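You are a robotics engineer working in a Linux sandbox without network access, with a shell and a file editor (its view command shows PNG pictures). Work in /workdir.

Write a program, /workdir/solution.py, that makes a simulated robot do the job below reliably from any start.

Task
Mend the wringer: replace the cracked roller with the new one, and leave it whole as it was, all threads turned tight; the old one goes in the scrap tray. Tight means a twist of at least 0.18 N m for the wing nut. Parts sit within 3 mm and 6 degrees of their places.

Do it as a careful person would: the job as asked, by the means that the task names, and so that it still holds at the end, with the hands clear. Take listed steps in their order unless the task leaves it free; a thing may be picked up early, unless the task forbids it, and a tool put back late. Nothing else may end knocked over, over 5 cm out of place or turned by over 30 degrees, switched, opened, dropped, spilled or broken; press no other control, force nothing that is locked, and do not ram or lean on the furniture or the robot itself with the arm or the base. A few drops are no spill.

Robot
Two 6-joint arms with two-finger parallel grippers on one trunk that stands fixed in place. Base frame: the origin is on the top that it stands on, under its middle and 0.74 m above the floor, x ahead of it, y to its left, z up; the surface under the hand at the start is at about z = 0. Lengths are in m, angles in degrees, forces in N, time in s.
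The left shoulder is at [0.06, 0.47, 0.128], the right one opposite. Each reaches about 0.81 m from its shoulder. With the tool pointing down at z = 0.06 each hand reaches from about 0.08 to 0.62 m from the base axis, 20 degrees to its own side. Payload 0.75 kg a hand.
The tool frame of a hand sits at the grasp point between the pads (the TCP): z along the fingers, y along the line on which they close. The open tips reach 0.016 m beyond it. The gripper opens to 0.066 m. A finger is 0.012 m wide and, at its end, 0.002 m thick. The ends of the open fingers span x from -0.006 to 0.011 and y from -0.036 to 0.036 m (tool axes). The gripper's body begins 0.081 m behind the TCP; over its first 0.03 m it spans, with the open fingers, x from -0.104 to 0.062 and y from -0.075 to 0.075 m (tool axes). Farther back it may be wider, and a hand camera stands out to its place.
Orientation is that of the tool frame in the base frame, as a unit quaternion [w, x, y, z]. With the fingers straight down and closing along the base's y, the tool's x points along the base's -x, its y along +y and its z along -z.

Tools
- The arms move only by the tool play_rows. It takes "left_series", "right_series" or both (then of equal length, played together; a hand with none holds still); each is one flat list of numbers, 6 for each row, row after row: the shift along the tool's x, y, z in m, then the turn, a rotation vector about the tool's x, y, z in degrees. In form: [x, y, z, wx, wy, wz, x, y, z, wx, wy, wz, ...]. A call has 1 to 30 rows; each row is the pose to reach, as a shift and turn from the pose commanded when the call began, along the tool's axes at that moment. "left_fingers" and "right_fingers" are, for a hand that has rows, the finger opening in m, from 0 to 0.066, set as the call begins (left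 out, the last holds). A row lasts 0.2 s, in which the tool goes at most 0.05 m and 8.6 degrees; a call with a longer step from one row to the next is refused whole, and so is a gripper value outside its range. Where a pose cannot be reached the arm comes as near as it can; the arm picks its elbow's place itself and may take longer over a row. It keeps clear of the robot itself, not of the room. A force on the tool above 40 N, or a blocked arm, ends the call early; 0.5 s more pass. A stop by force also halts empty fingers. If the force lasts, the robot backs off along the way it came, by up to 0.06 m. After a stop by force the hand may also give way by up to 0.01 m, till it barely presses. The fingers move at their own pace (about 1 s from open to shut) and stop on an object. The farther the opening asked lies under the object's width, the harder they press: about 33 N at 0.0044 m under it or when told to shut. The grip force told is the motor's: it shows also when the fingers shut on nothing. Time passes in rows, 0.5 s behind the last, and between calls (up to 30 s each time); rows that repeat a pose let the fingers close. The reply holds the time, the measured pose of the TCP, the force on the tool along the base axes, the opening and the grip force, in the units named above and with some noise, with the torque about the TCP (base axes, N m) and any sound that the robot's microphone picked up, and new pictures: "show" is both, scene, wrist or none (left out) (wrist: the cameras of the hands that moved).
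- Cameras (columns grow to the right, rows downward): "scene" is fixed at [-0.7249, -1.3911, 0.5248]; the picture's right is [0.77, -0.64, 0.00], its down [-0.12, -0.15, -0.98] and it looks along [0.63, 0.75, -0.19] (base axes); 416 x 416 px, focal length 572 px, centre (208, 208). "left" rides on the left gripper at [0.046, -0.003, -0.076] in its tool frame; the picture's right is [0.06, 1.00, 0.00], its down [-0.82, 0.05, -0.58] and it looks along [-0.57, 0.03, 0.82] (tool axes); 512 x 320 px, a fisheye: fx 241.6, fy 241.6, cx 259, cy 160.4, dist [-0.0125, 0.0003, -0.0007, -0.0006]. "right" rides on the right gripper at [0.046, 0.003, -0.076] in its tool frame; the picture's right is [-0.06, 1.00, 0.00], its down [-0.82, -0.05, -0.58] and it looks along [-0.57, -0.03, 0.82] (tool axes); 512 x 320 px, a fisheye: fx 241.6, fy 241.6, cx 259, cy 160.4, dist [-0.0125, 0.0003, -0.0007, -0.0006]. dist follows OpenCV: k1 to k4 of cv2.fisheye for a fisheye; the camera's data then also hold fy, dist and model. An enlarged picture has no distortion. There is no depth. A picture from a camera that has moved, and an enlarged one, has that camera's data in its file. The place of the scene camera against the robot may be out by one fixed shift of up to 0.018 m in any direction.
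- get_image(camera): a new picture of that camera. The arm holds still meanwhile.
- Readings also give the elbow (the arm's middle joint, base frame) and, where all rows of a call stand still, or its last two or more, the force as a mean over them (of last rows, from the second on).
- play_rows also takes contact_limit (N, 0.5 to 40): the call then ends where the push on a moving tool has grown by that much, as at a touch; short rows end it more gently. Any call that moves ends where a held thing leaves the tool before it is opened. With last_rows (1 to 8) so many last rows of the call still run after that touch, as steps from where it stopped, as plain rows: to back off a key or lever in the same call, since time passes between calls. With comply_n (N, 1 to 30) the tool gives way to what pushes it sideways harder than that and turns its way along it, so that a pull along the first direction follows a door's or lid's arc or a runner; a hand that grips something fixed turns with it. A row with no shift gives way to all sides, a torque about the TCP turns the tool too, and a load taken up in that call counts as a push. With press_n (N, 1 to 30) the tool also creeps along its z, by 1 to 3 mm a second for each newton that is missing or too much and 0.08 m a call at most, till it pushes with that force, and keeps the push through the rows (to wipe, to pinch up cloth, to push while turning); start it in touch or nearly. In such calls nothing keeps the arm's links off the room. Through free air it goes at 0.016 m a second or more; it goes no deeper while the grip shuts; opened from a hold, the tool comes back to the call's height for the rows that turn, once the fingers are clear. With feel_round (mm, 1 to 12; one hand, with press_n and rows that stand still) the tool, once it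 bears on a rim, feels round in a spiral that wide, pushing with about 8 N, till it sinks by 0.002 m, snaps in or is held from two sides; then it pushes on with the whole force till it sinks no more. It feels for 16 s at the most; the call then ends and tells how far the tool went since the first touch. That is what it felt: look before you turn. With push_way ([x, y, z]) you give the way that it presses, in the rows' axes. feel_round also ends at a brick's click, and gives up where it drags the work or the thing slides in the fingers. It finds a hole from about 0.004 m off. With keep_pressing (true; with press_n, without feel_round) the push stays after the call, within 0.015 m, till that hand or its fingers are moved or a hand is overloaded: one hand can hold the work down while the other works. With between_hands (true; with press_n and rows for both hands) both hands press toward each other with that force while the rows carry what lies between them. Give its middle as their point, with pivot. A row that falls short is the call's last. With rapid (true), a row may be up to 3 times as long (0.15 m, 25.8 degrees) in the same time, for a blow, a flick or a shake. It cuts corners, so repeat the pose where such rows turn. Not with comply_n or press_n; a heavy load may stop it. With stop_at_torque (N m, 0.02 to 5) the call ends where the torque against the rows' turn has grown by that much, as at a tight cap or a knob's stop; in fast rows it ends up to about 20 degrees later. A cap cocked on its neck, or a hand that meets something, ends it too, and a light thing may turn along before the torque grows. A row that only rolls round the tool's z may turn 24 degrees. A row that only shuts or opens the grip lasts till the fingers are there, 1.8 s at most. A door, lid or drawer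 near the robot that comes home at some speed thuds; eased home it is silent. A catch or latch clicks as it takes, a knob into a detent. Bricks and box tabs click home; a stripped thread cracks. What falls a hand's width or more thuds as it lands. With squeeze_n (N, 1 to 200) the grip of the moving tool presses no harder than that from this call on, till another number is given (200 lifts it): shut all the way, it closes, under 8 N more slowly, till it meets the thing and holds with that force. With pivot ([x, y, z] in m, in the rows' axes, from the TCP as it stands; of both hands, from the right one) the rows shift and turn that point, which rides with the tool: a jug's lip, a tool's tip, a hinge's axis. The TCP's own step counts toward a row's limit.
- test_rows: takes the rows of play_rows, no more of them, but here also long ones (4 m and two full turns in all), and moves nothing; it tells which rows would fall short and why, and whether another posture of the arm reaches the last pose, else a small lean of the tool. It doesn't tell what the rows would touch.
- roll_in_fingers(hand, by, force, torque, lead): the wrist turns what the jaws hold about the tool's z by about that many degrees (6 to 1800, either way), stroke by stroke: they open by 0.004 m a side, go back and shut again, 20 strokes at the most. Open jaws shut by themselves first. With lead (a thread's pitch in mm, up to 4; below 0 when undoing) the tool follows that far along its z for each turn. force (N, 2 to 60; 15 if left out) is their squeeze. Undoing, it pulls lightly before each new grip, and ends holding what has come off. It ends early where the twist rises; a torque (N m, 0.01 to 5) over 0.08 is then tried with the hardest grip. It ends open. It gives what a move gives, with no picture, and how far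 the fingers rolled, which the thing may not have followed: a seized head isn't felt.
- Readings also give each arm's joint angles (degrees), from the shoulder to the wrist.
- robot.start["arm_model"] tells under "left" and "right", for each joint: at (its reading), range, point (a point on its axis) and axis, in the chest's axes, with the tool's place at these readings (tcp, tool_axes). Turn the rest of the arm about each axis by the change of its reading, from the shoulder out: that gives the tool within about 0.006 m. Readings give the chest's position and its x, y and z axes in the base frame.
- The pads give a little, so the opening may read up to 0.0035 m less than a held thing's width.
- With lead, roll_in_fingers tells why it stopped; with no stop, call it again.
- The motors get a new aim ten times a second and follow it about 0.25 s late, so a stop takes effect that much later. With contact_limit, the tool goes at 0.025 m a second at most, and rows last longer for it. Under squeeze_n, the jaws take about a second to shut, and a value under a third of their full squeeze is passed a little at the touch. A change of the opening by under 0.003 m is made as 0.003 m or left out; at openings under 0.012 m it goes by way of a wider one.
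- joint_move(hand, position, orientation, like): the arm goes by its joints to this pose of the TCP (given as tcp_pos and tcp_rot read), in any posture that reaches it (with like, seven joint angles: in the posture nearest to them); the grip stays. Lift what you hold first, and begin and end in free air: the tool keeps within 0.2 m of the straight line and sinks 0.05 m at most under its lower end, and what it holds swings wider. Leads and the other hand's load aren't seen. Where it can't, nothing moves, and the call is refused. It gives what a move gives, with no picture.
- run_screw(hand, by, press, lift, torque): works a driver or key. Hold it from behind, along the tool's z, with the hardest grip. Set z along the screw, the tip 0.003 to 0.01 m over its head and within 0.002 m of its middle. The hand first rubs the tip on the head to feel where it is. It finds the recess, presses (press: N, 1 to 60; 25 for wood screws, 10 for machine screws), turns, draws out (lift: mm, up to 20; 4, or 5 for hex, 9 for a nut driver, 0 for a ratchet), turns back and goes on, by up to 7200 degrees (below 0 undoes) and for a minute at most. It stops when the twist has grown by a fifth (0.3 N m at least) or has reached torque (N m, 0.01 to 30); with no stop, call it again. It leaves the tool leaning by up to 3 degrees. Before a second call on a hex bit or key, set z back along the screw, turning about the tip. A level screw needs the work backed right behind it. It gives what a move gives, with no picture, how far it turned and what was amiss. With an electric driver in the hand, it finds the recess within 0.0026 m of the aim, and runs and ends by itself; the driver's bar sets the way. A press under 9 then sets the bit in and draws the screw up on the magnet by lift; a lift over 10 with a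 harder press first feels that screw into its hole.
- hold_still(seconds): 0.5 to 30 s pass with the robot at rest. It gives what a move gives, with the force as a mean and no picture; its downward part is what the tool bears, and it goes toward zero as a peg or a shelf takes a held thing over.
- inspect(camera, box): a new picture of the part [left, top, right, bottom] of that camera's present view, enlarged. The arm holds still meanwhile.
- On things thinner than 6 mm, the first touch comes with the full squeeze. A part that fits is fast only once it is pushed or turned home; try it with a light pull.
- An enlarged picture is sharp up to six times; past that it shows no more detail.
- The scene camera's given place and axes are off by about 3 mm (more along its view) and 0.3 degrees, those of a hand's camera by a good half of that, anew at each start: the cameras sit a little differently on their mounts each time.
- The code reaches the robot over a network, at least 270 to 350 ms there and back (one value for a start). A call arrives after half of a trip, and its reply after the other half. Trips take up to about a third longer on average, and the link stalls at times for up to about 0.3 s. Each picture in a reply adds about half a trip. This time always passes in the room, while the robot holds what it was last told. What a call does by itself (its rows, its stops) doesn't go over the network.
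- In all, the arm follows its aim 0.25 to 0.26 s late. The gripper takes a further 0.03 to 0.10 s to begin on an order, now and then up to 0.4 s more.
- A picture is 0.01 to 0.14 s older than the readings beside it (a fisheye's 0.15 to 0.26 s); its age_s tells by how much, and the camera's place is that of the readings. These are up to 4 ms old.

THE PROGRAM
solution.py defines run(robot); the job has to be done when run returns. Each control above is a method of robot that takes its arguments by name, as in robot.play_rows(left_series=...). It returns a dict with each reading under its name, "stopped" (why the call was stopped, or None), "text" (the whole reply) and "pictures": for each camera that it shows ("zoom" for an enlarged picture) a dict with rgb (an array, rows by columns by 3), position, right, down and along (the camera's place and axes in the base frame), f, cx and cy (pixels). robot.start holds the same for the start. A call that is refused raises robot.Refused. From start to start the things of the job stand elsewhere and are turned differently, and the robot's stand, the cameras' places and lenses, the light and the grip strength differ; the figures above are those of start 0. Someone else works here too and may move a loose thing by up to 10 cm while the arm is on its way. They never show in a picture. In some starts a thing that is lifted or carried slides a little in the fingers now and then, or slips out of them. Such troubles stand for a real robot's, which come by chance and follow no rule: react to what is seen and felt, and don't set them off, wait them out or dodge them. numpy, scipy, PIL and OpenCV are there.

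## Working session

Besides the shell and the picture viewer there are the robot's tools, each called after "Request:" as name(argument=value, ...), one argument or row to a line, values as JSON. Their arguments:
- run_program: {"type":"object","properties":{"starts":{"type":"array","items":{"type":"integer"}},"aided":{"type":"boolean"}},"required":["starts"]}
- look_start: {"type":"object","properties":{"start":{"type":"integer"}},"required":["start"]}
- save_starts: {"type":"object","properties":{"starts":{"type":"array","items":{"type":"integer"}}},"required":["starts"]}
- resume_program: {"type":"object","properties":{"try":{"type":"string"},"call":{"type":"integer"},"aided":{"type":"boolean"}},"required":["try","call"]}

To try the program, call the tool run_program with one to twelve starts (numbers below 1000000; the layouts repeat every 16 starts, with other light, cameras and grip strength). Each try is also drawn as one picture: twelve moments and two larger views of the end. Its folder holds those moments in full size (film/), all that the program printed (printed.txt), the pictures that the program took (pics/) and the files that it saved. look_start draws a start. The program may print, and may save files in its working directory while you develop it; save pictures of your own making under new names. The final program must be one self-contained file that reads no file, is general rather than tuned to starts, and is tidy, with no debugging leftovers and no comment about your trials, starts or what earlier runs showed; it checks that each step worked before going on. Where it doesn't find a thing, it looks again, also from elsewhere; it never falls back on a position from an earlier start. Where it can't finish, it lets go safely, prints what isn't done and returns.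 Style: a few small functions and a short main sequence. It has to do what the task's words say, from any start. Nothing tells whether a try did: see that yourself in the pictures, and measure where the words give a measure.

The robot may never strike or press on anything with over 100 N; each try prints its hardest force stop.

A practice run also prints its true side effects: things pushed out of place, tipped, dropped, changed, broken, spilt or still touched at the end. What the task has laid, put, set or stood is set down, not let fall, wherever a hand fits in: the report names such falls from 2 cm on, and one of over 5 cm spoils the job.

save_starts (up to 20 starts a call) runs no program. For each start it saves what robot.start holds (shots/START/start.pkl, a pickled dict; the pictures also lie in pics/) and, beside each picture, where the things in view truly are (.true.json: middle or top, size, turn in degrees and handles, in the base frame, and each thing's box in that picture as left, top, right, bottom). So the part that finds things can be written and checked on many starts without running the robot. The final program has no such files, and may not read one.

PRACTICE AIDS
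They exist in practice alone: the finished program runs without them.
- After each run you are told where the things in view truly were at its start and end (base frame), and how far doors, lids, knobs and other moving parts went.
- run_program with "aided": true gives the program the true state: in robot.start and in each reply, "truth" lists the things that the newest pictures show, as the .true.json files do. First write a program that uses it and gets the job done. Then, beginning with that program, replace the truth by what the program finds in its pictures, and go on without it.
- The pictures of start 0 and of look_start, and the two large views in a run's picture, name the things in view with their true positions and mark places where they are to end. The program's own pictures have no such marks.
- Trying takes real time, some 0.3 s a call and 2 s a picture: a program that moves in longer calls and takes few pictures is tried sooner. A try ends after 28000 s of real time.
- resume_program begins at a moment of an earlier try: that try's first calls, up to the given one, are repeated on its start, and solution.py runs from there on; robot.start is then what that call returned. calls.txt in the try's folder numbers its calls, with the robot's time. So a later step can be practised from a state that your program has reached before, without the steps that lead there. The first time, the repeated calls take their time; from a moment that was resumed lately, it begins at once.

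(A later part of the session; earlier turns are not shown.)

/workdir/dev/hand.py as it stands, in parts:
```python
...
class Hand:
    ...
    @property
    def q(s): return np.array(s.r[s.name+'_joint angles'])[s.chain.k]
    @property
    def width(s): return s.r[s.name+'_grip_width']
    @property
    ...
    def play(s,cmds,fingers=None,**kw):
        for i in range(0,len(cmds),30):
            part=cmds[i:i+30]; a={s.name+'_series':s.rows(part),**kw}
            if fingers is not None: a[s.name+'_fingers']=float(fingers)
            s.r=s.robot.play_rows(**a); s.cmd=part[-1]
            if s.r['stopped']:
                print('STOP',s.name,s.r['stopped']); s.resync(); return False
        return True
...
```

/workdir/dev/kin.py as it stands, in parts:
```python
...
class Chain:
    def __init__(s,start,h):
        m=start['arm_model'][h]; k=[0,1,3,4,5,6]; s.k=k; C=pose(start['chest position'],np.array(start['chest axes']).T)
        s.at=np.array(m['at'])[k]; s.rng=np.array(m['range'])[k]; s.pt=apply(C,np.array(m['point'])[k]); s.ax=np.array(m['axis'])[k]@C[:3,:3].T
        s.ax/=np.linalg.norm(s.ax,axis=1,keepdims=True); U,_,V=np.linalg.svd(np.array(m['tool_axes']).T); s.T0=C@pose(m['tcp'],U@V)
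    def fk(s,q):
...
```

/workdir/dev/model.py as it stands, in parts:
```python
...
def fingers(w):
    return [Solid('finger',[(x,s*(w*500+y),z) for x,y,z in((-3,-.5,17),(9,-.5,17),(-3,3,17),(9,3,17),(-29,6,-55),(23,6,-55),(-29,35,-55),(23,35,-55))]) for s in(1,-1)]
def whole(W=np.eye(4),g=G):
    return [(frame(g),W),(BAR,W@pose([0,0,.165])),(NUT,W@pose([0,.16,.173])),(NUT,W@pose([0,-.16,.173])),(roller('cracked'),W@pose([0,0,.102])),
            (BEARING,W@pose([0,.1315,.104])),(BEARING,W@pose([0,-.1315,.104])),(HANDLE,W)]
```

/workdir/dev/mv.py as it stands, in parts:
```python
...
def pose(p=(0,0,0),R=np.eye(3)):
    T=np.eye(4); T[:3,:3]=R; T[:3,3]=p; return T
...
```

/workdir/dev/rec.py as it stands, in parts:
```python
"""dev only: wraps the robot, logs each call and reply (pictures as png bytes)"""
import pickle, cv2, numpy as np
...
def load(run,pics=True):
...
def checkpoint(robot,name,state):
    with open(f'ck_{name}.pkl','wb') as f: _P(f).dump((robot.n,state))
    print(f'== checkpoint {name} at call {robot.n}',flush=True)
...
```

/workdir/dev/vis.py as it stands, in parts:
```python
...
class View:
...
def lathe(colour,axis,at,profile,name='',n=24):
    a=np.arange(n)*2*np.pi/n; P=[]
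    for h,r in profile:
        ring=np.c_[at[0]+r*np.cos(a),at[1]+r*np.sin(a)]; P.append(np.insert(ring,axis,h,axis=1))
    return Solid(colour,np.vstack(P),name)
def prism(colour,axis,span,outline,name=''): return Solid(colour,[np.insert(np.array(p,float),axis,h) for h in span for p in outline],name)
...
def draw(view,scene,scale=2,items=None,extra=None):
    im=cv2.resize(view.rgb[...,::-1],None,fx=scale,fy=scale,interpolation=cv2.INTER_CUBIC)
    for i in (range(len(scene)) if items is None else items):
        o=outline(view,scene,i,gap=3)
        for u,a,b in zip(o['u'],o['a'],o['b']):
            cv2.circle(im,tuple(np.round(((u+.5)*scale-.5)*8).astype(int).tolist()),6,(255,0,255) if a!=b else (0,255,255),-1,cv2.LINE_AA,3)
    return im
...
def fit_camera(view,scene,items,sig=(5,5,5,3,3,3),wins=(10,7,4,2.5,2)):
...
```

View /workdir/dev/m.png

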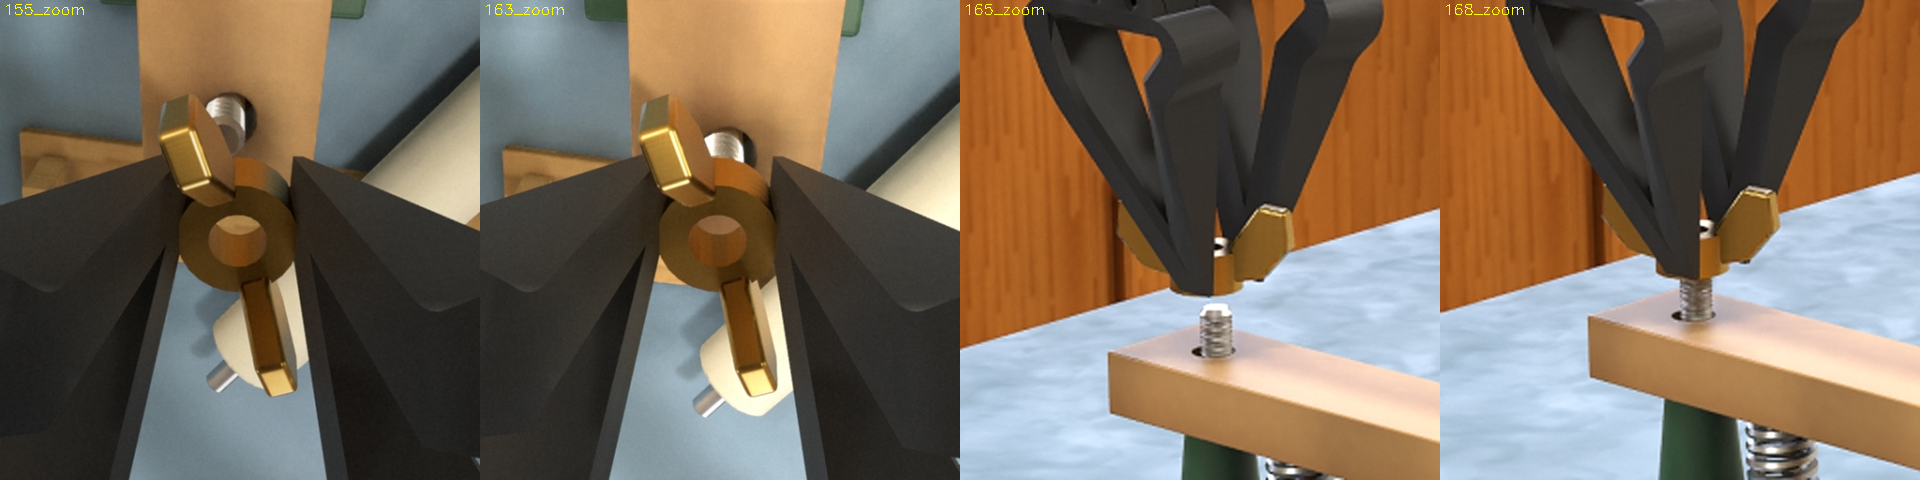

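```bash
cd /workdir/dev; cat > nutfit.py <<'E'
from refine import *
from hand import *
import pickle,json
N=dict(hr=9,hh=10,br=4.3,t=2.2,y0=7,z0=1.5,y1=16,z1=3,y2=23,z2=12,y3=21.5,z3=22,y4=15,z4=22,y5=7,z5=10)
def nut(g):
    globals().update(g)
    return [lathe('brass',2,(0,0),[(0,hr),(hh,hr)],'hub',32),lathe('brass',2,(0,0),[(hh,br),(hh+.05,br)],'bore')]+[prism('brass',0,(-t,t),[(s*y,z) for y,z in((y0,z0),(y1,z1),(y2,z2),(y3,z3),(y4,z4),(y5,z5))],'wing') for s in(1,-1)]
def pic(f):
    p=json.load(open(f+'.json')); p['rgb']=cv2.imread(f+'.png')[...,::-1].copy(); return p
if __name__=='__main__':
    W=pose([.31,-.06,0]); ims=[]
    L=load('009')
    for f,nz,nyaw,nxy in(('010_start8/pics/165_zoom',.189,22,(0,.003)),('010_start8/pics/168_zoom',.184,22,(.001,.002))):
        p=pic('/workdir/runs/'+f); v=View(p); sc=whole(W); sc[2]=(nut(N),W@pose([nxy[0],.16+nxy[1],nz],rot([0,0,nyaw])))
        print(p.keys())
        r=fit_camera(v,sc,[0,1],sig=(20,20,20,.3,.3,.3),wins=(60,40,30,20,10,5,3)); print(r['x'],r['good']); ims.append(draw(v,sc,2))
    cv2.imwrite('m.png',np.hstack(ims))
E
python3 nutfit.py
```

```text
dict_keys(['position', 'right', 'down', 'along', 'f', 'cx', 'cy', 'age_s', 'rgb'])
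[-8.   -2.48 -2.9   0.16 -0.03 -0.07] 0.7262569832402235
dict_keys(['position', 'right', 'down', 'along', 'f', 'cx', 'cy', 'age_s', 'rgb'])
[-9.9  -4.2  -2.38  0.21  0.01 -0.1 ] 0.7924528301886793
```

View /workdir/dev/m.png

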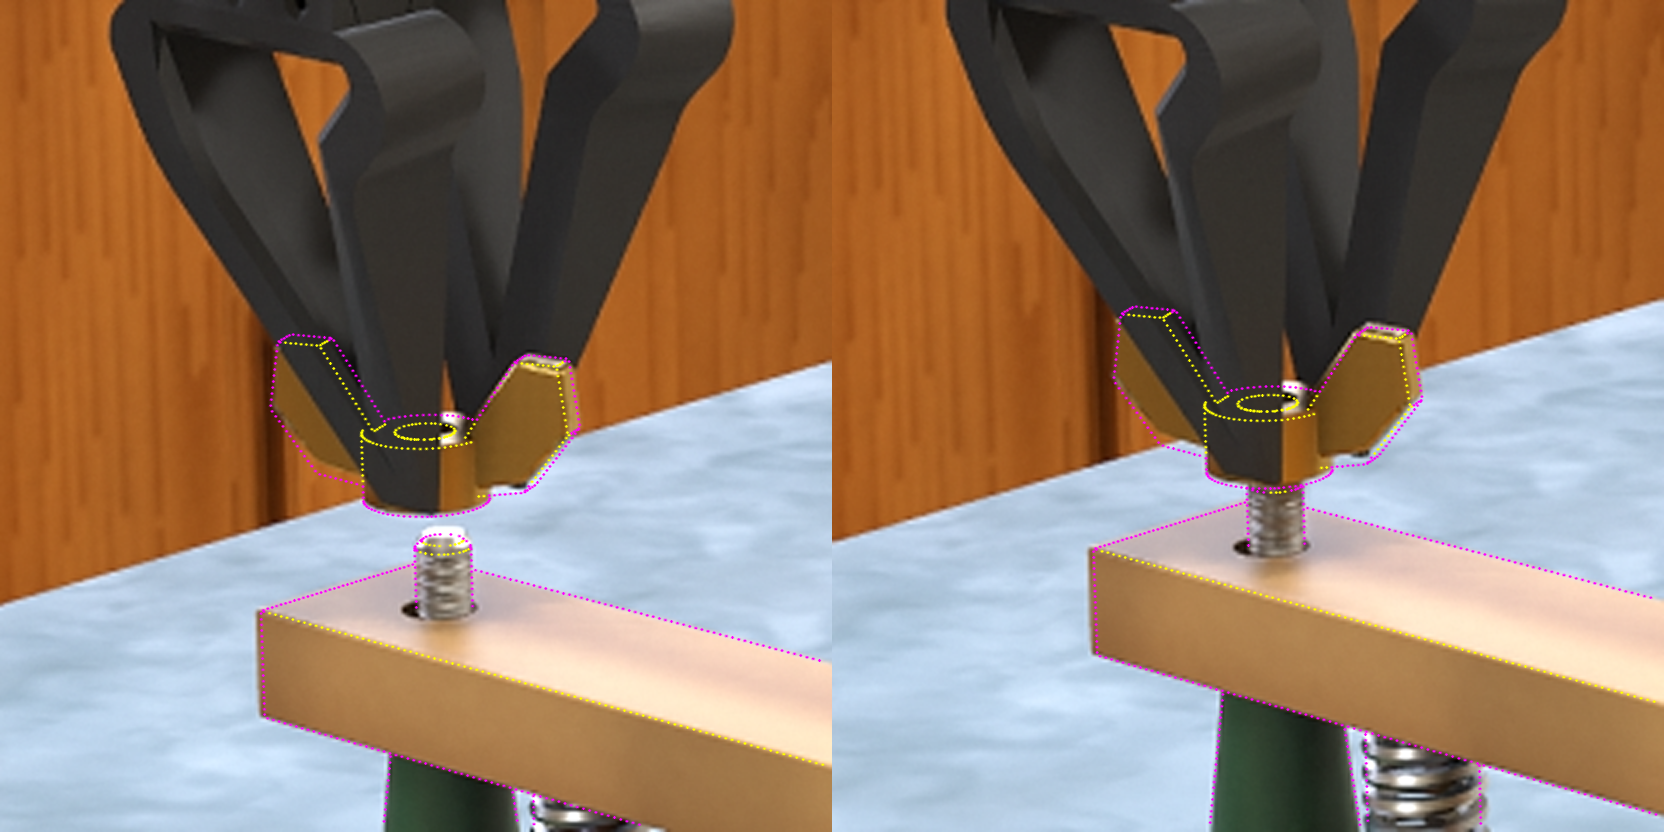

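```bash
mkdir -p /workdir/dev/src; cd /workdir/dev/src; cat > a_geometry.py <<'E'
"""Mend the wringer: take it apart, scrap the cracked roller, fit the new one, build it up again.

Lengths are in mm and angles in degrees. The world frame is the wringer's: its origin lies on the
table under the wringer's middle, y runs along the rollers away from the handwheel, and z is up.
Things are found by fitting the outlines of their known shapes to the hand cameras' pictures; the
same fits on the wringer's frame calibrate the arms.
"""
import cv2
import numpy as np
from numpy.linalg import inv, norm
from scipy import ndimage
from scipy.linalg import block_diag
from scipy.spatial import ConvexHull
from scipy.spatial.transform import Rotation


class Trouble(Exception):
    """A step did not work."""


class Slipped(Trouble):
    """The part has left the fingers."""


# ---------------------------------------------------------------- poses

def rot(vector):
    return Rotation.from_rotvec(np.array(vector, float), degrees=True).as_matrix()


def rotvec(R):
    return Rotation.from_matrix(R).as_rotvec(degrees=True)


def pose(position=(0, 0, 0), R=np.eye(3)):
    T = np.eye(4)
    T[:3, :3], T[:3, 3] = R, position
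    return T


def from_axes(position, axes):
    """Pose from a position in metres and three rounded axes."""
    U, _, V = np.linalg.svd(np.transpose(axes))
    return pose(np.multiply(position, 1000), U @ V)


def twist(x):
    return pose(x[:3], rot(x[3:]))


def upright(position, yaw=0):
    return pose(position, rot([0, 0, yaw]))


def down(position, yaw=0, lean=0):
    """Tool pose with the fingers down; its camera looks toward yaw, and lean swings the tips that way."""
    return pose(position, rot([0, 0, yaw]) @ rot([0, 180 - lean, 0]))


def apply(T, points):
    return np.asarray(points) @ T[:3, :3].T + T[:3, 3]


def gap(A, B):
    """Shift and turn from B to A, in world axes."""
    return np.r_[A[:3, 3] - B[:3, 3], rotvec(A[:3, :3] @ B[:3, :3].T)]


def nudge(T, step):
    return pose(T[:3, 3] + step[:3], rot(step[3:]) @ T[:3, :3])


def raised(T, height):
    return pose([0, 0, height]) @ T


def heading(T):
    return np.degrees(np.arctan2(-T[0, 1], T[1, 1]))


def wrap(angle, period=360):
    return (angle + period / 2) % period - period / 2


def unit(v):
    return v / np.maximum(norm(v, axis=-1, keepdims=True), 1e-9)


E
cat > b_shapes.py <<'E'
# ---------------------------------------------------------------- shapes

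# Logarithms of red/green, blue/green and green.
COLOURS = dict(table=(-.13, .07, 5.1), wood=(.26, -.38, 5.0), brass=(.27, -.62, 4.7), red=(.81, -.11, 4.3),
               cream=(.04, -.13, 5.3), cracked=(.28, -.35, 4.6), finger=(.04, -.05, 3.8), label=(.15, -.5, 4.95),
               green=(-.27, -.19, 4.3), steel=(0, -.02, 4.9), brown=(.25, -.1, 3.9), any=(.04, -.05, 5.0))


class Solid:
    """A convex body of one colour."""

    def __init__(self, colour, points):
        self.colour, self.points = colour, np.array(points, float)
        hull = ConvexHull(self.points)
        normals = hull.equations[:, :3]
        self.planes = np.unique(hull.equations.round(6) + 0.0, axis=0)
        self.middle = self.points.mean(0)
        self.radius = norm(self.points - self.middle, axis=1).max()
        self.edges = np.array([[*self.points[np.delete(face, k)], normals[i], normals[j]]
                               for i, face in enumerate(hull.simplices) for k, j in enumerate(hull.neighbors[i])
                               if j > i and normals[i] @ normals[j] < .99999])

    def hit(self, origin, rays):
        """Distance along each ray to the body."""
        distance, m = np.full(len(rays), np.inf), self.middle - origin
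        near = np.flatnonzero(m @ m - (rays @ m) ** 2 < self.radius ** 2)
        slope = rays[near] @ self.planes[:, :3].T + 1e-12
        t = -(self.planes[:, :3] @ origin + self.planes[:, 3]) / slope
        enter, leave = np.where(slope < 0, t, 0).max(1), np.where(slope > 0, t, np.inf).min(1)
        distance[near] = np.where((0 < enter) & (enter < leave), enter, np.inf)
        return distance


def box(colour, xs, ys, zs):
    return Solid(colour, [(x, y, z) for x in xs for y in ys for z in zs])


def prism(colour, axis, span, corners):
    return Solid(colour, [np.insert(np.array(c, float), axis, h) for h in span for c in corners])


def lathe(colour, axis, centre, profile):
    angle = np.radians(np.arange(0, 360, 12))
    ring = np.c_[np.cos(angle), np.sin(angle)]
    return Solid(colour, np.vstack([np.insert(centre + r * ring, axis, h, axis=1) for h, r in profile]))


STUD_Y, STUD_TOP, BAR_TOP, PITCH = 160, 184.5, 173, 1.25


def frame_shape():
    solids = [Solid('green', [(a * (55 - c), b * (175.3 - c), z) for a in (1, -1) for b in (1, -1)
                              for c, z in ((0, 0), (0, 5.1), (1.5, 6.6))]),
              box('label', (-49.2, -32.7), (-45, 45), (6.6, 6.9)),
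              lathe('cream', 1, (0, 55.3), [(-113, 23.2), (113, 23.2)]),
              lathe('green', 1, (0, 55.3), [(-179, 43), (-181, 45), (-187.5, 45), (-189.5, 43)])]
    for s in (1, -1):
        cheek = (118 * s, 142 * s)
        for f in (1, -1):
            solids += [prism('green', 1, cheek, np.multiply([(12.5, 6.6), (46, 6.6), (26, 96.5), (12.5, 96.5)], (f, 1))),
                       prism('green', 1, cheek, np.multiply([(12.5, 96.5), (26, 96.5), (22, 127.5), (16.5, 127.5),
                                                             (12.5, 121.5)], (f, 1))),
                       lathe('steel', 2, (40 * f, 95 * s), [(6.6, 7.5), (7.6, 7.5)])]
        solids += [box('green', (-20, 20), (142.3 * s, 156.6 * s), (6.6, 126)),
                   box('green', (-12.5, 12.5), cheek, (6.6, 96.5)),
                   lathe('green', 2, (0, STUD_Y * s), [(6.6, 11.3), (127, 11.3), (157, 7.6)]),
                   lathe('steel', 2, (0, STUD_Y * s), [(157, 4), (STUD_TOP - 1.5, 4), (STUD_TOP, 2.7)])]
    return solids


def nut_shape():
    wing = [(7, 1.5), (16, 3), (23, 12), (21.5, 22), (15, 22), (7, 10)]
    return [lathe('brass', 2, (0, 0), [(0, 9), (10, 9)]), lathe('brass', 2, (0, 0), [(10, 4.3), (10.05, 4.3)]),
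            *(prism('brass', 0, (-2.2, 2.2), np.multiply(wing, (s, 1))) for s in (1, -1))]


def bar_shape():
    return [box('wood', (-17, 17), (-180, 180), (-8, 8))]


def bearing_shape():
    return [box('brown', (-12, 12), (-10, 10), (0, 27)), lathe('steel', 2, (0, 0), [(27, 8), (52, 8)])]


def roller_shape(colour):
    return [lathe(colour, 1, (0, 0), [(-113, 23), (113, 23)]), lathe('steel', 1, (0, 0), [(-139.5, 6), (139.5, 6)])]


def finger_shape(opening):
    corners = np.array([(-1.9, 0, 16), (7.8, 0, 16), (-1.9, 2.9, 16), (7.8, 2.9, 16),
                        (-27.5, 7, -55), (22, 7, -55), (-27.5, 34, -55), (22, 34, -55)]) + (0, opening / 2, 0)
    return [Solid('finger', corners * (1, s, 1)) for s in (1, -1)]


class Thing:
    """Solids at a pose T."""

    def __init__(self, solids, T=np.eye(4)):
        self.solids, self.T = solids, T

    def at(self, T):
        return Thing(self.solids, T)


def cast(things, origin, rays):
    """Distance to the first solid on each ray, and its number (-1 for none)."""
    distances = np.array([solid.hit(apply(inv(thing.T), origin), rays @ thing.T[:3, :3])
                          for thing in things for solid in thing.solids])
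    nearest = distances.min(0)
    return nearest, np.where(np.isfinite(nearest), distances.argmin(0), -1)


E
cat > c_vision.py <<'E'
# ---------------------------------------------------------------- pictures

class View:
    """A picture and its camera; T is the camera's pose."""

    def __init__(self, picture, base=np.eye(4)):
        self.f = np.array([picture['f'], picture.get('fy', picture['f'])])
        self.centre = np.array([picture['cx'], picture['cy']]) - .5
        self.lens = [*picture['dist'][::-1], 1] if picture.get('model') == 'fisheye' else None
        self.T = base @ from_axes(picture['position'], [picture[k] for k in ('right', 'down', 'along')])
        self.log = np.log(cv2.GaussianBlur(picture['rgb'].astype(np.float32), (0, 0), .7) + 12)
        self.own = []

    def project(self, points):
        Q = apply(inv(self.T), points)
        if self.lens is None:
            return self.centre + self.f * Q[..., :2] / np.maximum(Q[..., 2:], .1)
        angle = np.arctan2(norm(Q[..., :2], axis=-1, keepdims=True), Q[..., 2:])
        return self.centre + self.f * unit(Q[..., :2]) * angle * np.polyval(self.lens, np.minimum(angle, 1.4) ** 2)

    def rays(self, pixels):
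        m = (pixels - self.centre) / self.f
        angle = radius = norm(m, axis=-1, keepdims=True)
        for _ in range(4):
            angle = np.arctan(radius) if self.lens is None else radius / np.polyval(self.lens, angle ** 2)
        return np.concatenate([unit(m) * np.sin(angle), np.cos(angle)], -1) @ self.T[:3, :3].T

    def shows(self, pixels):
        inside = ((pixels > 3) & (pixels < np.array(self.log.shape[1::-1]) - 4)).all(-1)
        return inside if self.lens is None else inside & (norm(pixels - self.centre, axis=-1) < 250)


def sample(image, pixels):
    """The image's values at any array of pixel positions."""
    flat = pixels.reshape(-1, 2).astype(np.float32)
    rows = np.pad(flat, ((0, 1000 - len(flat) % 1000), (0, 0))).reshape(-1, 1000, 2)
    values = cv2.remap(image, rows, None, cv2.INTER_LINEAR, borderMode=cv2.BORDER_REPLICATE)
    return values.reshape(-1, *image.shape[2:])[:len(flat)].reshape(pixels.shape[:-1] + image.shape[2:])


def tint(log):
    """Log RGB in the terms of COLOURS."""
    return log @ np.array([[1, 0, 0], [-1, -1, 1], [0, 1, 0]], np.float32)


def across(view, points, tangents):
    """Pixels of edge points, and the edges' normals in the picture."""
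    pixels = view.project(points)
    return pixels, unit(view.project(points + .1 * tangents) - pixels)[:, ::-1] * (-1, 1)


def outline(view, things, others):
    """Visible edge points of the things: points, pixels, normals and the colours on both sides."""
    eye, rows = view.T[:3, 3], []
    for number, (T, solid) in enumerate((thing.T, solid) for thing in things for solid in thing.solids):
        a, b, n1, n2 = (solid.edges @ T[:3, :3].T).transpose(1, 0, 2)
        a, b = a + T[:3, 3], b + T[:3, 3]
        front1, front2 = ((eye - a) * n1).sum(1) > 0, ((eye - a) * n2).sum(1) > 0
        drawn = (front1 != front2) | (front1 & ((n1 * n2).sum(1) < .85))
        length = norm(b - a, axis=1) / norm((a + b) / 2 - eye, axis=1) * view.f[0]
        count = np.minimum(length / 4 + np.arange(len(a)) * .618 % 1, 300).astype(int) * drawn
        edge = np.repeat(np.arange(len(a)), count)
        along = (np.arange(len(edge)) - (np.cumsum(count) - count)[edge] + .5) / count[edge]
        rows.append(np.c_[a[edge] + (b - a)[edge] * along[:, None], unit(b - a)[edge], np.full(len(edge), number)])
    rows = np.vstack(rows)
    rows = rows[view.shows(view.project(rows[:, :3]))]
    points, owner, scene = rows[:, :3], rows[:, 6], [*things, *others, *view.own]
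    pixels, normals = across(view, points, rows[:, 3:6])
    rays = np.vstack([unit(points - eye), view.rays(pixels - 2 * normals), view.rays(pixels + 2 * normals)])
    distance, solid = (x.reshape(3, -1) for x in cast(scene, eye, rays))
    keep = (distance[0] > norm(points - eye, axis=1) - .4) & (solid[1:] == owner).any(0)
    colours = np.array([s.colour for thing in scene for s in thing.solids] + ['table'])
    return points[keep], pixels[keep], normals[keep], colours[solid[1:, keep]]


def find_edges(view, pixels, normals, sides, window):
    """Along each normal, the offset of the best step between the expected colours, and its weight."""
    steps, weights = np.arange(-window - 2.5, window + 2.6, .5), np.array([1, 1, .25])
    line = pixels[:, None] + steps[:, None] * normals[:, None]
    log = sum(sample(view.log, line + k * normals[:, None, ::-1] * (1, -1)) for k in (-1, 0, 1)) / 3
    seen, alike = tint(log) * weights, (sides[0] == sides[1])[:, None]
    before, after = (np.array([COLOURS[c] for c in side]).reshape(-1, 1, 3) * weights for side in sides)
    change = seen[:, 7:-3] - seen[:, 3:-7]
    score = np.where(alike, np.abs(change[..., 2]), (change * unit(after - before)).sum(2))
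    for colour, expected, side in ((seen[:, :-10], before, sides[0]), (seen[:, 10:], after, sides[1])):
        score = score * np.exp(-np.minimum(norm(colour - expected, axis=2), .5) ** 2 / .15 * (side != 'any')[:, None])
    row, best = np.arange(len(pixels)), np.argmax(score * np.exp(-.5 * (steps[5:-5] / window) ** 2), 1)
    weight = np.clip(score[row, best] / .06, 0, 1) * (0 < best) * (best < 4 * window) * np.where(alike[:, 0], .5, 1)
    ramp = np.exp(log[row[:, None], best[:, None] + np.arange(1, 10)])
    rise = (np.diff(ramp, axis=1) * (ramp[:, -1:] - ramp[:, :1])).sum(2)
    rise = np.maximum(rise - .4 * rise.max(1, keepdims=True), 0) + 1e-9
    return steps[best + 5] + rise @ np.arange(-1.75, 2, .5) / rise.sum(1), weight


def solve(residual, x, weight, spread, scale):
    """One robust least-squares step with a prior of zero: the estimate, its information, the residuals."""
    J = np.array([residual(x + e) - residual(x - e) for e in np.eye(len(x)) * .01]).T / .02
    start, step, prior = residual(x), 0 * x, np.diag(np.array(spread, float) ** -2)
    for width in (3, 2, 1.5, 1, 1, 1):
        k = weight / (1 + ((start + J @ step) / scale / width) ** 2) ** 2 / scale ** 2 / 8
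        information = J.T @ (J * k[:, None]) + prior
        step = -np.linalg.solve(information, J.T @ (k * start) + prior @ x)
    return x + step, information, start + J @ step


class Fit:
    """Moves things together, by about `spread` in the axes of `frame`, till their edges match the picture.

    motion: what to apply to their poses; share: the part of the `count` edge points that matches.
    """

    def __init__(self, view, things, others, frame, spread, windows=(6, 4, 2.5, 2)):
        x, self.motion = np.zeros(6), np.eye(4)
        for window in windows:
            points, pixels, normals, sides = outline(view, [t.at(self.motion @ t.T) for t in things], others)
            offset, weight = find_edges(view, pixels, normals, sides, window)
            local = apply(inv(self.motion @ frame), points)

            def residual(x):
                return ((view.project(apply(frame @ twist(x), local)) - pixels) * normals).sum(1) - offset

            x, self.information, miss = solve(residual, x, weight, spread, max(window / 4, .6))
            self.motion = frame @ twist(x) @ inv(frame)
        borders = sides[0] != sides[1]
        self.count = borders.sum()
        self.share = ((np.abs(miss) < 1) & (weight > .3) & borders).sum() / max(self.count, 20)
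        self.T = self.motion @ things[0].T


E
cat > d_arm.py <<'E'
# ---------------------------------------------------------------- arms

class Chain:
    """Kinematics of one arm."""
    JOINTS = [0, 1, 3, 4, 5, 6]

    def __init__(self, start, name, base):
        model, chest = start['arm_model'][name], base @ from_axes(start['chest position'], start['chest axes'])
        self.zero, self.range, points, axes = (np.array(model[k])[self.JOINTS] for k in ('at', 'range', 'point', 'axis'))
        self.points, self.axes = apply(chest, 1000 * points), unit(axes @ chest[:3, :3].T)
        self.tool = chest @ from_axes(model['tcp'], model['tool_axes'])

    def forward(self, q):
        """Tool pose and Jacobian."""
        M, points, axes = np.eye(4), [], []
        for R, point, axis in zip(rot(self.axes * (q - self.zero)[:, None]), self.points, self.axes):
            points.append(apply(M, point))
            axes.append(M[:3, :3] @ axis)
            M = M @ pose(point - R @ point, R)
        T = M @ self.tool
        return T, np.c_[np.radians(np.cross(axes, T[:3, 3] - points)), axes].T

    def inverse(self, T, q):
        """Joint angles near q for the pose, or None."""
        weights = np.array([1, 1, 1, 4, 4, 4])
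        for _ in range(40):
            reached, J = self.forward(q)
            miss, J = gap(T, reached), J * weights[:, None]
            if np.abs(miss).max() < .05:
                return q
            step = np.linalg.solve(J.T @ J + .3 * np.eye(6), J.T @ (miss * weights))
            q = np.clip(q + step * min(1, 20 / np.abs(step).max()), *self.range.T)


class Arm:
    """One arm with its camera.

    Two Kalman filters make it exact. One holds the errors of the readings: joint offsets, camera mount,
    place of the base, and a local rest. The other holds how far each joint sags and lags behind its command.
    """

    def __init__(self, robot, name, base):
        self.robot, self.name, self.base, self.reply = robot, name, base, robot.start
        self.chain = Chain(robot.start, name, base)
        self.command = self.read
        self.mount = inv(self.read) @ View(robot.start['pictures'][name], base).T
        self.errors = np.zeros(24)
        self.doubt = np.diag(np.r_[1, 1, 1, 3, 3, 3, 3, 3, 2, .3, .3, .3, 8, 8, 2, .3, .3, 2, .5, .5, .5, .2, .2, .2] ** 2)
        self.sag, self.lag = np.zeros(6), np.array([.27, .42, .52, .1, .1, .3])
        self.give_doubt = np.array([np.diag([.5, .35 * lag]) ** 2 for lag in self.lag])

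    def value(self, key):
        return np.array(self.reply[f'{self.name}_{key}'])

    @property
    def read(self):
        return self.base @ pose(1000 * self.value('tcp_pos'), Rotation.from_quat(np.roll(self.value('tcp_rot'), -1)).as_matrix())

    @property
    def q(self):
        return self.value('joint angles')[Chain.JOINTS]

    @property
    def opening(self):
        return 1000 * self.value('grip_width')

    @property
    def tool(self):
        return self.corrected(self.read, self.q)

    def effects(self, T, q, camera=False):
        """How each error moves the tool, or the tool as its camera judges it."""
        R, base = T[:3, :3] * camera, np.eye(6)
        base[:3, 3:] = np.radians(np.cross(np.eye(3), T[:3, 3] - (0, 0, 100))).T
        return np.hstack([self.chain.forward(q)[1], block_diag(R, R), base, np.eye(6)])

    def corrected(self, read, q):
        return nudge(read, self.effects(read, q) @ self.errors)

    def learn(self, effects, measured, noise):
        gain = self.doubt @ effects.T @ inv(effects @ self.doubt @ effects.T + noise)
        self.errors = self.errors + gain @ measured
        self.doubt = self.doubt - gain @ effects @ self.doubt

    def aim(self, T, q):
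        """The reading and joint angles at which the tool truly is at T."""
        read = T
        for _ in range(2):
            read = nudge(read, gap(T, self.corrected(read, q)))
            q = self.chain.inverse(read, q)
            if q is None:
                raise Trouble(f'the {self.name} hand cannot reach {T[:3, 3].round()}')
        return nudge(read, gap(T, self.corrected(read, q))), q

    def wrist(self, T):
        """The heading of T, unwrapped about the middle of the wrist's range."""
        x, y = T[:2, 3] - self.chain.points[0, :2]
        return np.degrees(np.arctan2(y, x)) + wrap(heading(T) - np.degrees(np.arctan2(y, x)))

    def line(self, A, B, step):
        yaw, shift = np.array([0, 0, self.wrist(B) - self.wrist(A)]), B[:3, 3] - A[:3, 3]
        tilt = rotvec(rot(-yaw) @ B[:3, :3] @ A[:3, :3].T)
        count = int(max(norm(shift) / step, norm(tilt + yaw) / 7.5)) + 1
        return [pose(A[:3, 3] + shift * t, rot(yaw * t) @ rot(tilt * t) @ A[:3, :3]) for t in np.arange(1, count + 1) / count]

    def play(self, commands, opening=None, **options):
        """Sends the commanded poses as rows; tells whether they ran to their end."""
        poses = [self.command]
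        for T in commands:
            step, last = gap(T, poses[-1]), poses[-1]
            local = step[3:] @ last[:3, :3]
            rolls = norm(step[:3]) < 1e-6 and norm(local[:2]) < 1e-6
            count = int(max(norm(step[:3]) / 48, norm(local) / (23 if rolls else 8.4))) + 1
            poses += [nudge(last, step * k / count) for k in range(1, count + 1)]
        if opening is not None:
            options[self.name + '_fingers'] = opening / 1000
        for i in range(1, len(poses), 30):
            steps = [inv(self.command) @ T for T in poses[i:i + 30]]
            rows = [float(v) for T in steps for v in (*T[:3, 3] / 1000, *rotvec(T[:3, :3]))]
            self.reply = self.robot.play_rows(**{self.name + '_series': rows}, **options)
            self.command = self.command @ steps[-1]
            if self.reply['stopped']:
                self.command = nudge(self.read, -self.chain.forward(self.q)[1] @ self.sag)
                self.give_doubt[:, 0, 0] += .25
                return False
        return True

    def move(self, *goals, step=40, free=True, **options):
        """Straight moves of the true tool. Free ones, which touch nothing, teach sag and lag."""
        start, first = self.tool, self.q
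        q = turned = self.aim(start, first)[1]
        way, commands = np.zeros(6), []
        for A, B in zip((start, *goals), goals):
            for T in self.line(A, B, step):
                read, q = self.aim(T, q)
                moved, J = np.abs(q - turned) > .03, self.chain.forward(q)[1]
                way, turned = np.where(moved, np.sign(q - turned), way), np.where(moved, q, turned)
                commands.append(nudge(read, J @ (self.lag * way - self.sag)))
        done = self.play(commands + commands[-1:] * 2 + [nudge(read, -J @ self.sag)], **options)
        distance = norm(gap(goals[-1], start)[:3])
        self.errors[18:] *= np.exp(-distance / 150)
        self.doubt[18:, 18:] += np.diag([.25] * 3 + [.0225] * 3) * min(1, distance / 100 + .05)
        self.give_doubt[:, 0, 0] += (np.abs(q - first)[1:3].max() * .01 + .02) ** 2
        if done and free:
            miss = np.linalg.solve(J.T @ J + np.eye(6) * .01, J.T @ gap(self.read, read))
            for j in np.flatnonzero(way):
                h, doubt = np.array([1, -way[j]]), self.give_doubt[j]
                gain = doubt @ h / (h @ doubt @ h + .0025)
                self.sag[j] += gain[0] * miss[j]
                self.lag[j] = max(0, self.lag[j] + gain[1] * miss[j])
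                doubt -= np.outer(gain, h @ doubt)
        return done

    def settle(self, T, tolerance=.5, tries=3):
        for _ in range(tries):
            if np.abs(gap(self.tool, T)).max() > tolerance:
                self.move(T)

    def grip(self, opening):
        self.play([self.command], opening)

    def look(self, zoom=None):
        if zoom is None:
            picture = self.robot.get_image(camera=self.name)['pictures'][self.name]
        else:
            picture = self.robot.inspect(camera=self.name, box=zoom)['pictures']['zoom']
        view = View(picture, self.base)
        view.read = view.T @ inv(self.mount)
        return self.place(view)

    def place(self, view):
        """Puts the view's camera and the fingers where the calibration has them."""
        view.tool = self.corrected(view.read, self.q)
        view.T = view.tool @ twist(self.errors[6:12]) @ self.mount
        view.own = [Thing(finger_shape(self.opening), view.tool)]
        return view

    def calibrate_mount(self):
        """Measures the camera against the rims of the open fingers."""
        view, x = self.look(), np.zeros(3)
        rim = np.array([[(15, 18.5, -20), (7.8, 2.9, 16)], [(-1.9, 0, 16), (-14.9, 3.6, -20)]]) + (0, self.opening / 2, 0)
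        lines = [(a * (1, s, 1), (b - a) * (1, s, 1), s) for a, b in rim for s in (1, -1)]
        points = np.array([a + d * t for a, d, _ in lines for t in np.linspace(.08, .92, 24)])
        tangents = np.repeat([-s * unit(d) for _, d, s in lines], 24, 0) @ view.tool[:3, :3].T
        sides = np.repeat([['any'], ['finger']], len(points), 1)
        for window in (12, 8, 5, 3, 2):
            pixels, normals = across(view, apply(view.tool, points - x), tangents)
            offset, weight = find_edges(view, pixels, normals, sides, window)

            def residual(x):
                return ((view.project(apply(view.tool, points - x)) - pixels) * normals).sum(1) - offset

            x, information, _ = solve(residual, x, weight, [6, 6, 6], max(window / 4, .5))
        self.learn(np.eye(24)[6:9], x, inv(information) + np.eye(3) * .09)

    def calibrate(self, view, known, others):
        """Corrects the arm by where the view shows the known things; tells whether it found them."""
        effects = self.effects(view.read, self.q, camera=True)
        spread = 2 * np.sqrt(np.diag(effects @ self.doubt @ effects.T)) + [1, 1, 1, .3, .3, .3]
        windows = (16, 12, 8, 6, 4, 2.5, 2) if norm(spread[3:]) > 3 else (6, 4, 2.5, 2)
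        fit = Fit(view, known, others, pose(view.tool[:3, 3]), spread, windows)
        if fit.share < .5 or fit.count < 60:
            return False
        noise = inv(fit.information) + np.diag([.04] * 3 + [.005] * 3)
        self.learn(effects, gap(inv(fit.motion) @ view.tool, view.tool), noise)
        self.place(view)
        return True


E
cat > ../build.py <<'E'
import glob
open('/workdir/dev/sol.py','w').write(''.join(open(f).read() for f in sorted(glob.glob('/workdir/dev/src/*.py'))).rstrip()+'\n')
E
cat > ../dbg.py <<'E'
"""dev: debugging helpers round sol.py"""
import sol,json,glob,time
from sol import *
from rec import Rec,load,checkpoint,restore
np.set_printoptions(precision=2,suppress=True,linewidth=170)
def draw(view,things,others=(),scale=2):
    im=np.clip(np.exp(view.log)-12,0,255).astype(np.uint8)[...,::-1]
    im=cv2.resize(im,None,fx=scale,fy=scale,interpolation=cv2.INTER_CUBIC)
    if things:
        P,u,N,s=outline(view,things,others)
        for p,a,b in zip(u,*s): cv2.circle(im,tuple(np.round(((p+.5)*scale-.5)*8).astype(int).tolist()),7,(255,0,255) if a!=b else (0,255,255),-1,cv2.LINE_AA,3)
    return im
def grid(ims,cols,out='/workdir/dev/m.png',h=None):
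    H=h or max(i.shape[0] for i in ims)
    ims=[cv2.resize(i,(int(i.shape[1]*H/i.shape[0]),H),interpolation=cv2.INTER_AREA if H<i.shape[0] else cv2.INTER_CUBIC) for i in ims]
    W=max(i.shape[1] for i in ims); ims=[np.pad(i,((0,0),(0,W-i.shape[1]),(0,0))) for i in ims]
    while len(ims)%cols: ims.append(np.zeros_like(ims[0]))
    cv2.imwrite(out,np.vstack([np.hstack(ims[k:k+cols]) for k in range(0,len(ims),cols)]))
def picfile(f):
    p=json.load(open(f+'.json')); p['rgb']=cv2.imread(f+'.png')[...,::-1].copy(); return p
def zoom(robot,cam,base,X,name,half=36):
    u=np.round(View(cam,base).project(np.array(X,float)))
    r=robot.inspect(camera='scene', box=[int(u[0]-half),int(u[1]-half),int(u[0]+half),int(u[1]+half)])
    cv2.imwrite(name+'.png', r['pictures']['zoom']['rgb'][..., ::-1])
def true(robot,base,name,cam='left'):
    return [(apply(base,np.array(t['centre'])*1000),t['yaw'],t.get('tilt')) for t in robot.get_image(camera=cam).get('truth',[]) if t['name']==name]
E
cd ..; python3 build.py; cat > t7.py <<'E'
from dbg import *
import pickle
L=load('008'); st=L[0]['r']
class R: start=st
base=pose([-310,60,0]); a=Arm(R,'left',base)
fr=Thing(frame_shape()); known=[fr,Thing(bar_shape(),pose([0,0,165])),Thing(roller_shape('cracked'),pose([0,0,102]))]
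oth=[Thing(nut_shape(),pose([0,s*160,173])) for s in(1,-1)]+[Thing(bearing_shape(),pose([0,s*131.5,104])) for s in(1,-1)]
ims=[]
for e in L[1:11]:
    if e['name']=='play_rows': a.reply=e['r']
    if e['name']=='get_image':
        R.get_image=lambda camera: e['r']
        if e['n']==1: a.calibrate_mount(); print(a.errors[6:9]); continue
        t=time.time(); v=a.look(); T=v.tool; ok=a.calibrate(v,known,oth); print(ok,gap(v.tool,T),time.time()-t)
        f=Fit(v,oth[:1],known+oth[1:],oth[0].T,[2,2,2,1,1,10]); print('  nut',gap(f.T,oth[0].T),f.share,f.count)
        ims.append(draw(v,known+oth))
print(a.errors); grid(ims[-2:],2)
E
python3 t7.py
```

```text
[-0.97  1.28 -1.68]
True [-7.98 -2.54  3.91 -2.92  2.72 -0.49] 0.19939517974853516
  nut [ 0.4  -0.03 -0.06  0.01 -0.04 -1.08] 0.88 50
True [ 0.34  1.35 -0.26 -0.03  0.03 -0.01] 0.1031644344329834
  nut [ 0.1  -0.06 -0.25 -0.03 -0.2  -0.1 ] 0.9583333333333334 72
True [ 0.86 -0.32 -0.61 -0.22  0.19  0.  ] 0.10547661781311035
  nut [-0.19  0.24 -0.15 -0.06  0.17 -0.03] 0.76 75
True [ 0.23 -0.23  0.13  0.01  0.02  0.01] 0.10735821723937988
  nut [-0.27  0.14  0.05  0.13  0.27 -0.57] 0.8045977011494253 87
[-0.64 -0.18 -0.61  4.08 -0.53 -0.72 -0.33  1.61 -1.9  -0.17 -0.11  0.01  1.55  3.98 -0.63 -0.16 -0.04  0.47  0.01  0.02 -0.04 -0.02  0.04  0.  ]
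```

View /workdir/dev/m.png

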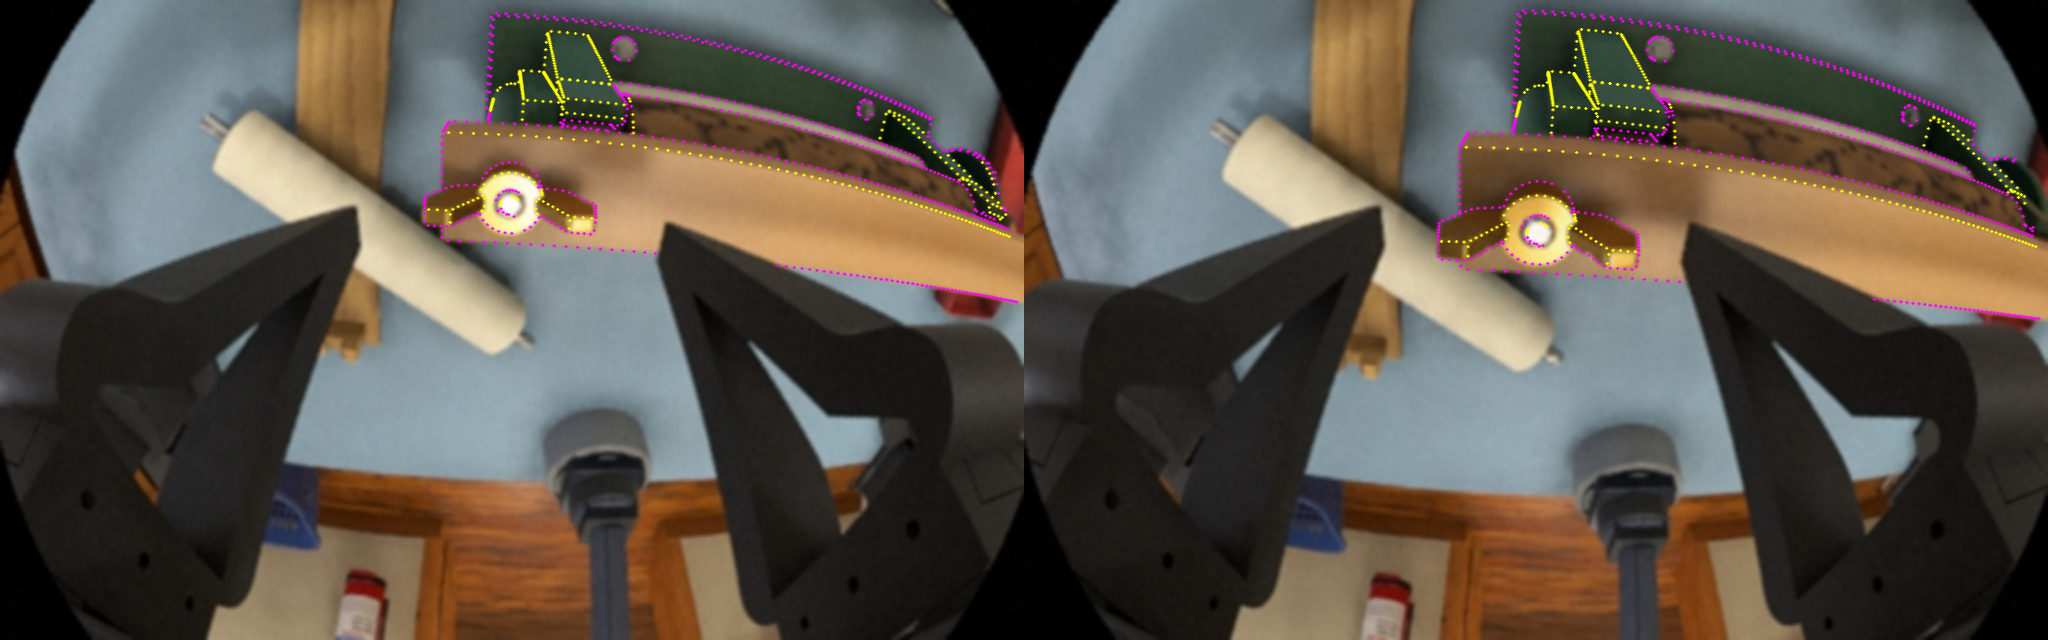

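```bash
cd /workdir/dev; cat > exp.py <<'E'
from dbg import *
OPEN=60
class Bench:
    def __init__(s,robot,base):
        s.robot=robot; s.base=base; s.arms={n:Arm(robot,n,base) for n in('left','right')}
        s.things=dict(frame=Thing(frame_shape()),bar=Thing(bar_shape(),pose([0,0,165])),old=Thing(roller_shape('cracked'),pose([0,0,102])))
        for n,k in(('left',1),('right',-1)):
            s.things[n+' nut']=Thing(nut_shape(),pose([0,k*160,173])); s.things[n+' bearing']=Thing(bearing_shape(),pose([0,k*131.5,104]))
        s.cam=robot.start['pictures']['scene']
    def others(s,*names): return [t for n,t in s.things.items() if n not in names]
    def look(s,arm,known=('frame',)):
        v=arm.look(); T=v.tool; ok=arm.calibrate(v,[s.things[n] for n in known],s.others(*known))
        if DEBUG: print('   cal',arm.name,ok,gap(v.tool,T))
        return v
    def refit(s,v,name,spread,windows=(6,4,2.5,2),frame=None):
        t=s.things[name]; f=Fit(v,[t],s.others(name),t.T if frame is None else frame,spread,windows)
        if DEBUG: print('   fit',name,gap(f.T,t.T),'%.2f %d'%(f.share,f.count))
        if f.share>.5: t.T=f.T
        return f.share>.5
    def zoom(s,X,name,half=36): zoom(s.robot,s.cam,s.base,X,name,half)
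    def rest(s,arm):
        k=1 if arm.name=='left' else -1; T=s.base@down((280,450*k,300)); up=arm.tool; up[2,3]=max(up[2,3],260); arm.move(up,T)
DEBUG=True
def middle(arm,p): return arm.wrist(down(p,-90 if arm.name=='left' else 90))*0+np.degrees(np.arctan2(*(np.array(p[:2])-arm.chain.points[0,:2])[::-1]))
def nut_grip(arm,T,way):
    """way +1: undoing"""
    m=middle(arm,T[:3,3]); yaw=m-way*75+wrap(heading(T)+90-(m-way*75),180)
    return upright(T[:3,3]+(0,0,18),yaw)@down((1,0,0))
def roll(arm,by,lift=0,**kw):
    C=raised(arm.command,lift)
    return arm.play([C@twist([0,0,0,0,0,-by*k/2]) for k in((0,1,2) if lift else (1,2))],**kw)
def take_nut(b,arm,name,way):
    nut=b.things[name]
    v=b.look(arm); b.refit(v,name,[1.5,1.5,1,.5,.5,20],(10,6,4,2.5,2))
    T=nut_grip(arm,nut.T,way); arm.move(T,step=8); arm.settle(T,.7,1); e=gap(arm.tool,T); arm.grip(0)
    print(name,'z %.1f yaw %.0f'%(nut.T[2,3],heading(nut.T)),e[:3],'w',arm.opening)
    if not 14<arm.opening<20: raise Trouble('width')
    return min(180,165-way*(arm.wrist(T)-middle(arm,T[:3,3])))
def let_go_and_return(b,arm,name,way):
    arm.grip(OPEN); roll(arm,arm.wrist(nut_grip(arm,b.things[name].T,way))-arm.wrist(arm.tool),lift=10)
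def unscrew(b,arm,name):
    nut=b.things[name]; T=nut_grip(arm,nut.T,1); arm.move(raised(T,40),raised(T,10),opening=OPEN)
    for k in range(20):
        by=take_nut(b,arm,name,1); roll(arm,by); nut.T=nut.T@twist([0,0,by/360*PITCH,0,0,by])
        C=arm.command; z=arm.tool[2,3]; tq=arm.value('wrist_torque')[2]
        if nut.T[2,3]>178:
            arm.play([raised(C,7)]*2); rise=arm.tool[2,3]-z; print('   rise %.1f'%rise,arm.value('contact_force'),tq)
            if rise>3.5: nut.T=raised(nut.T,rise); return
            arm.play([C])
        let_go_and_return(b,arm,name,1)
def in_hand(b,arm,name,grip,zoom=None):
    """measure the pose in the hand"""
    t=b.things[name]; t.T=arm.tool@grip; v=b.look(arm); t.T=v.tool@grip
    if zoom: v=arm.look(zoom)
    b.refit(v,name,[3,.7,2,1,4,8 if 'nut' in name or 'bearing' in name else 1],(10,6,4,2.5,2),frame=v.tool)
    cv2.imwrite(f'hand_{b.robot.n}.png',draw(v,[t],b.others(name)))
    return inv(v.tool)@t.T
def lower(arm,T,beyond=5):
    arm.move(raised(T,-beyond),step=4,free=False); return gap(arm.tool,T)
E
cat > ../solution.py <<'E'
import sys; sys.path.insert(0,'/workdir/dev')
from exp import *
def run(robot):
    robot=Rec(robot)
    c=np.array([t for t in robot.start['truth'] if t['name']=='pressure bar'][0]['centre'])*1000; c[2]=0
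    b=Bench(robot,pose(-c)); L,R=b.arms.values()
    for a in(L,R): a.calibrate_mount()
    b.rest(L)
    for a,k,park in((R,-1,(-150,-210,0)),(L,1,None)):
        for p,yaw in (([-60,160*k,280],0),([0,160*k,235],0),([0,160*k,235],180),([0,120*k,250],-90*k)):
            a.move(down(p,yaw)); b.look(a,('frame','bar','old'))
        name=a.name+' nut'; unscrew(b,a,name); nut=b.things[name]; grip=inv(a.tool)@nut.T
        a.move(raised(a.tool,20),step=10)
        if park is None: break
        grip=in_hand(b,a,name,grip,[176,60,336,220]); print(grip[:3,3],true(robot,b.base,'wing nut',a.name),nut.T[:3,3])
        T=upright(park,heading(nut.T))@inv(grip); up=T.copy(); up[2,3]=225; a.move(up,raised(T,8),step=30); b.look(a)
        print('park',lower(a,T),a.value('contact_force')); a.grip(OPEN); nut.T=T@grip; a.move(raised(T,40)); v=b.look(a); b.refit(v,name,[3,3,1,.3,.3,10]); print(true(robot,b.base,'wing nut',a.name),nut.T[:3,3])
        b.rest(a)
    checkpoint(robot,'off',(b,grip))
E
```

```text
(no output)
```

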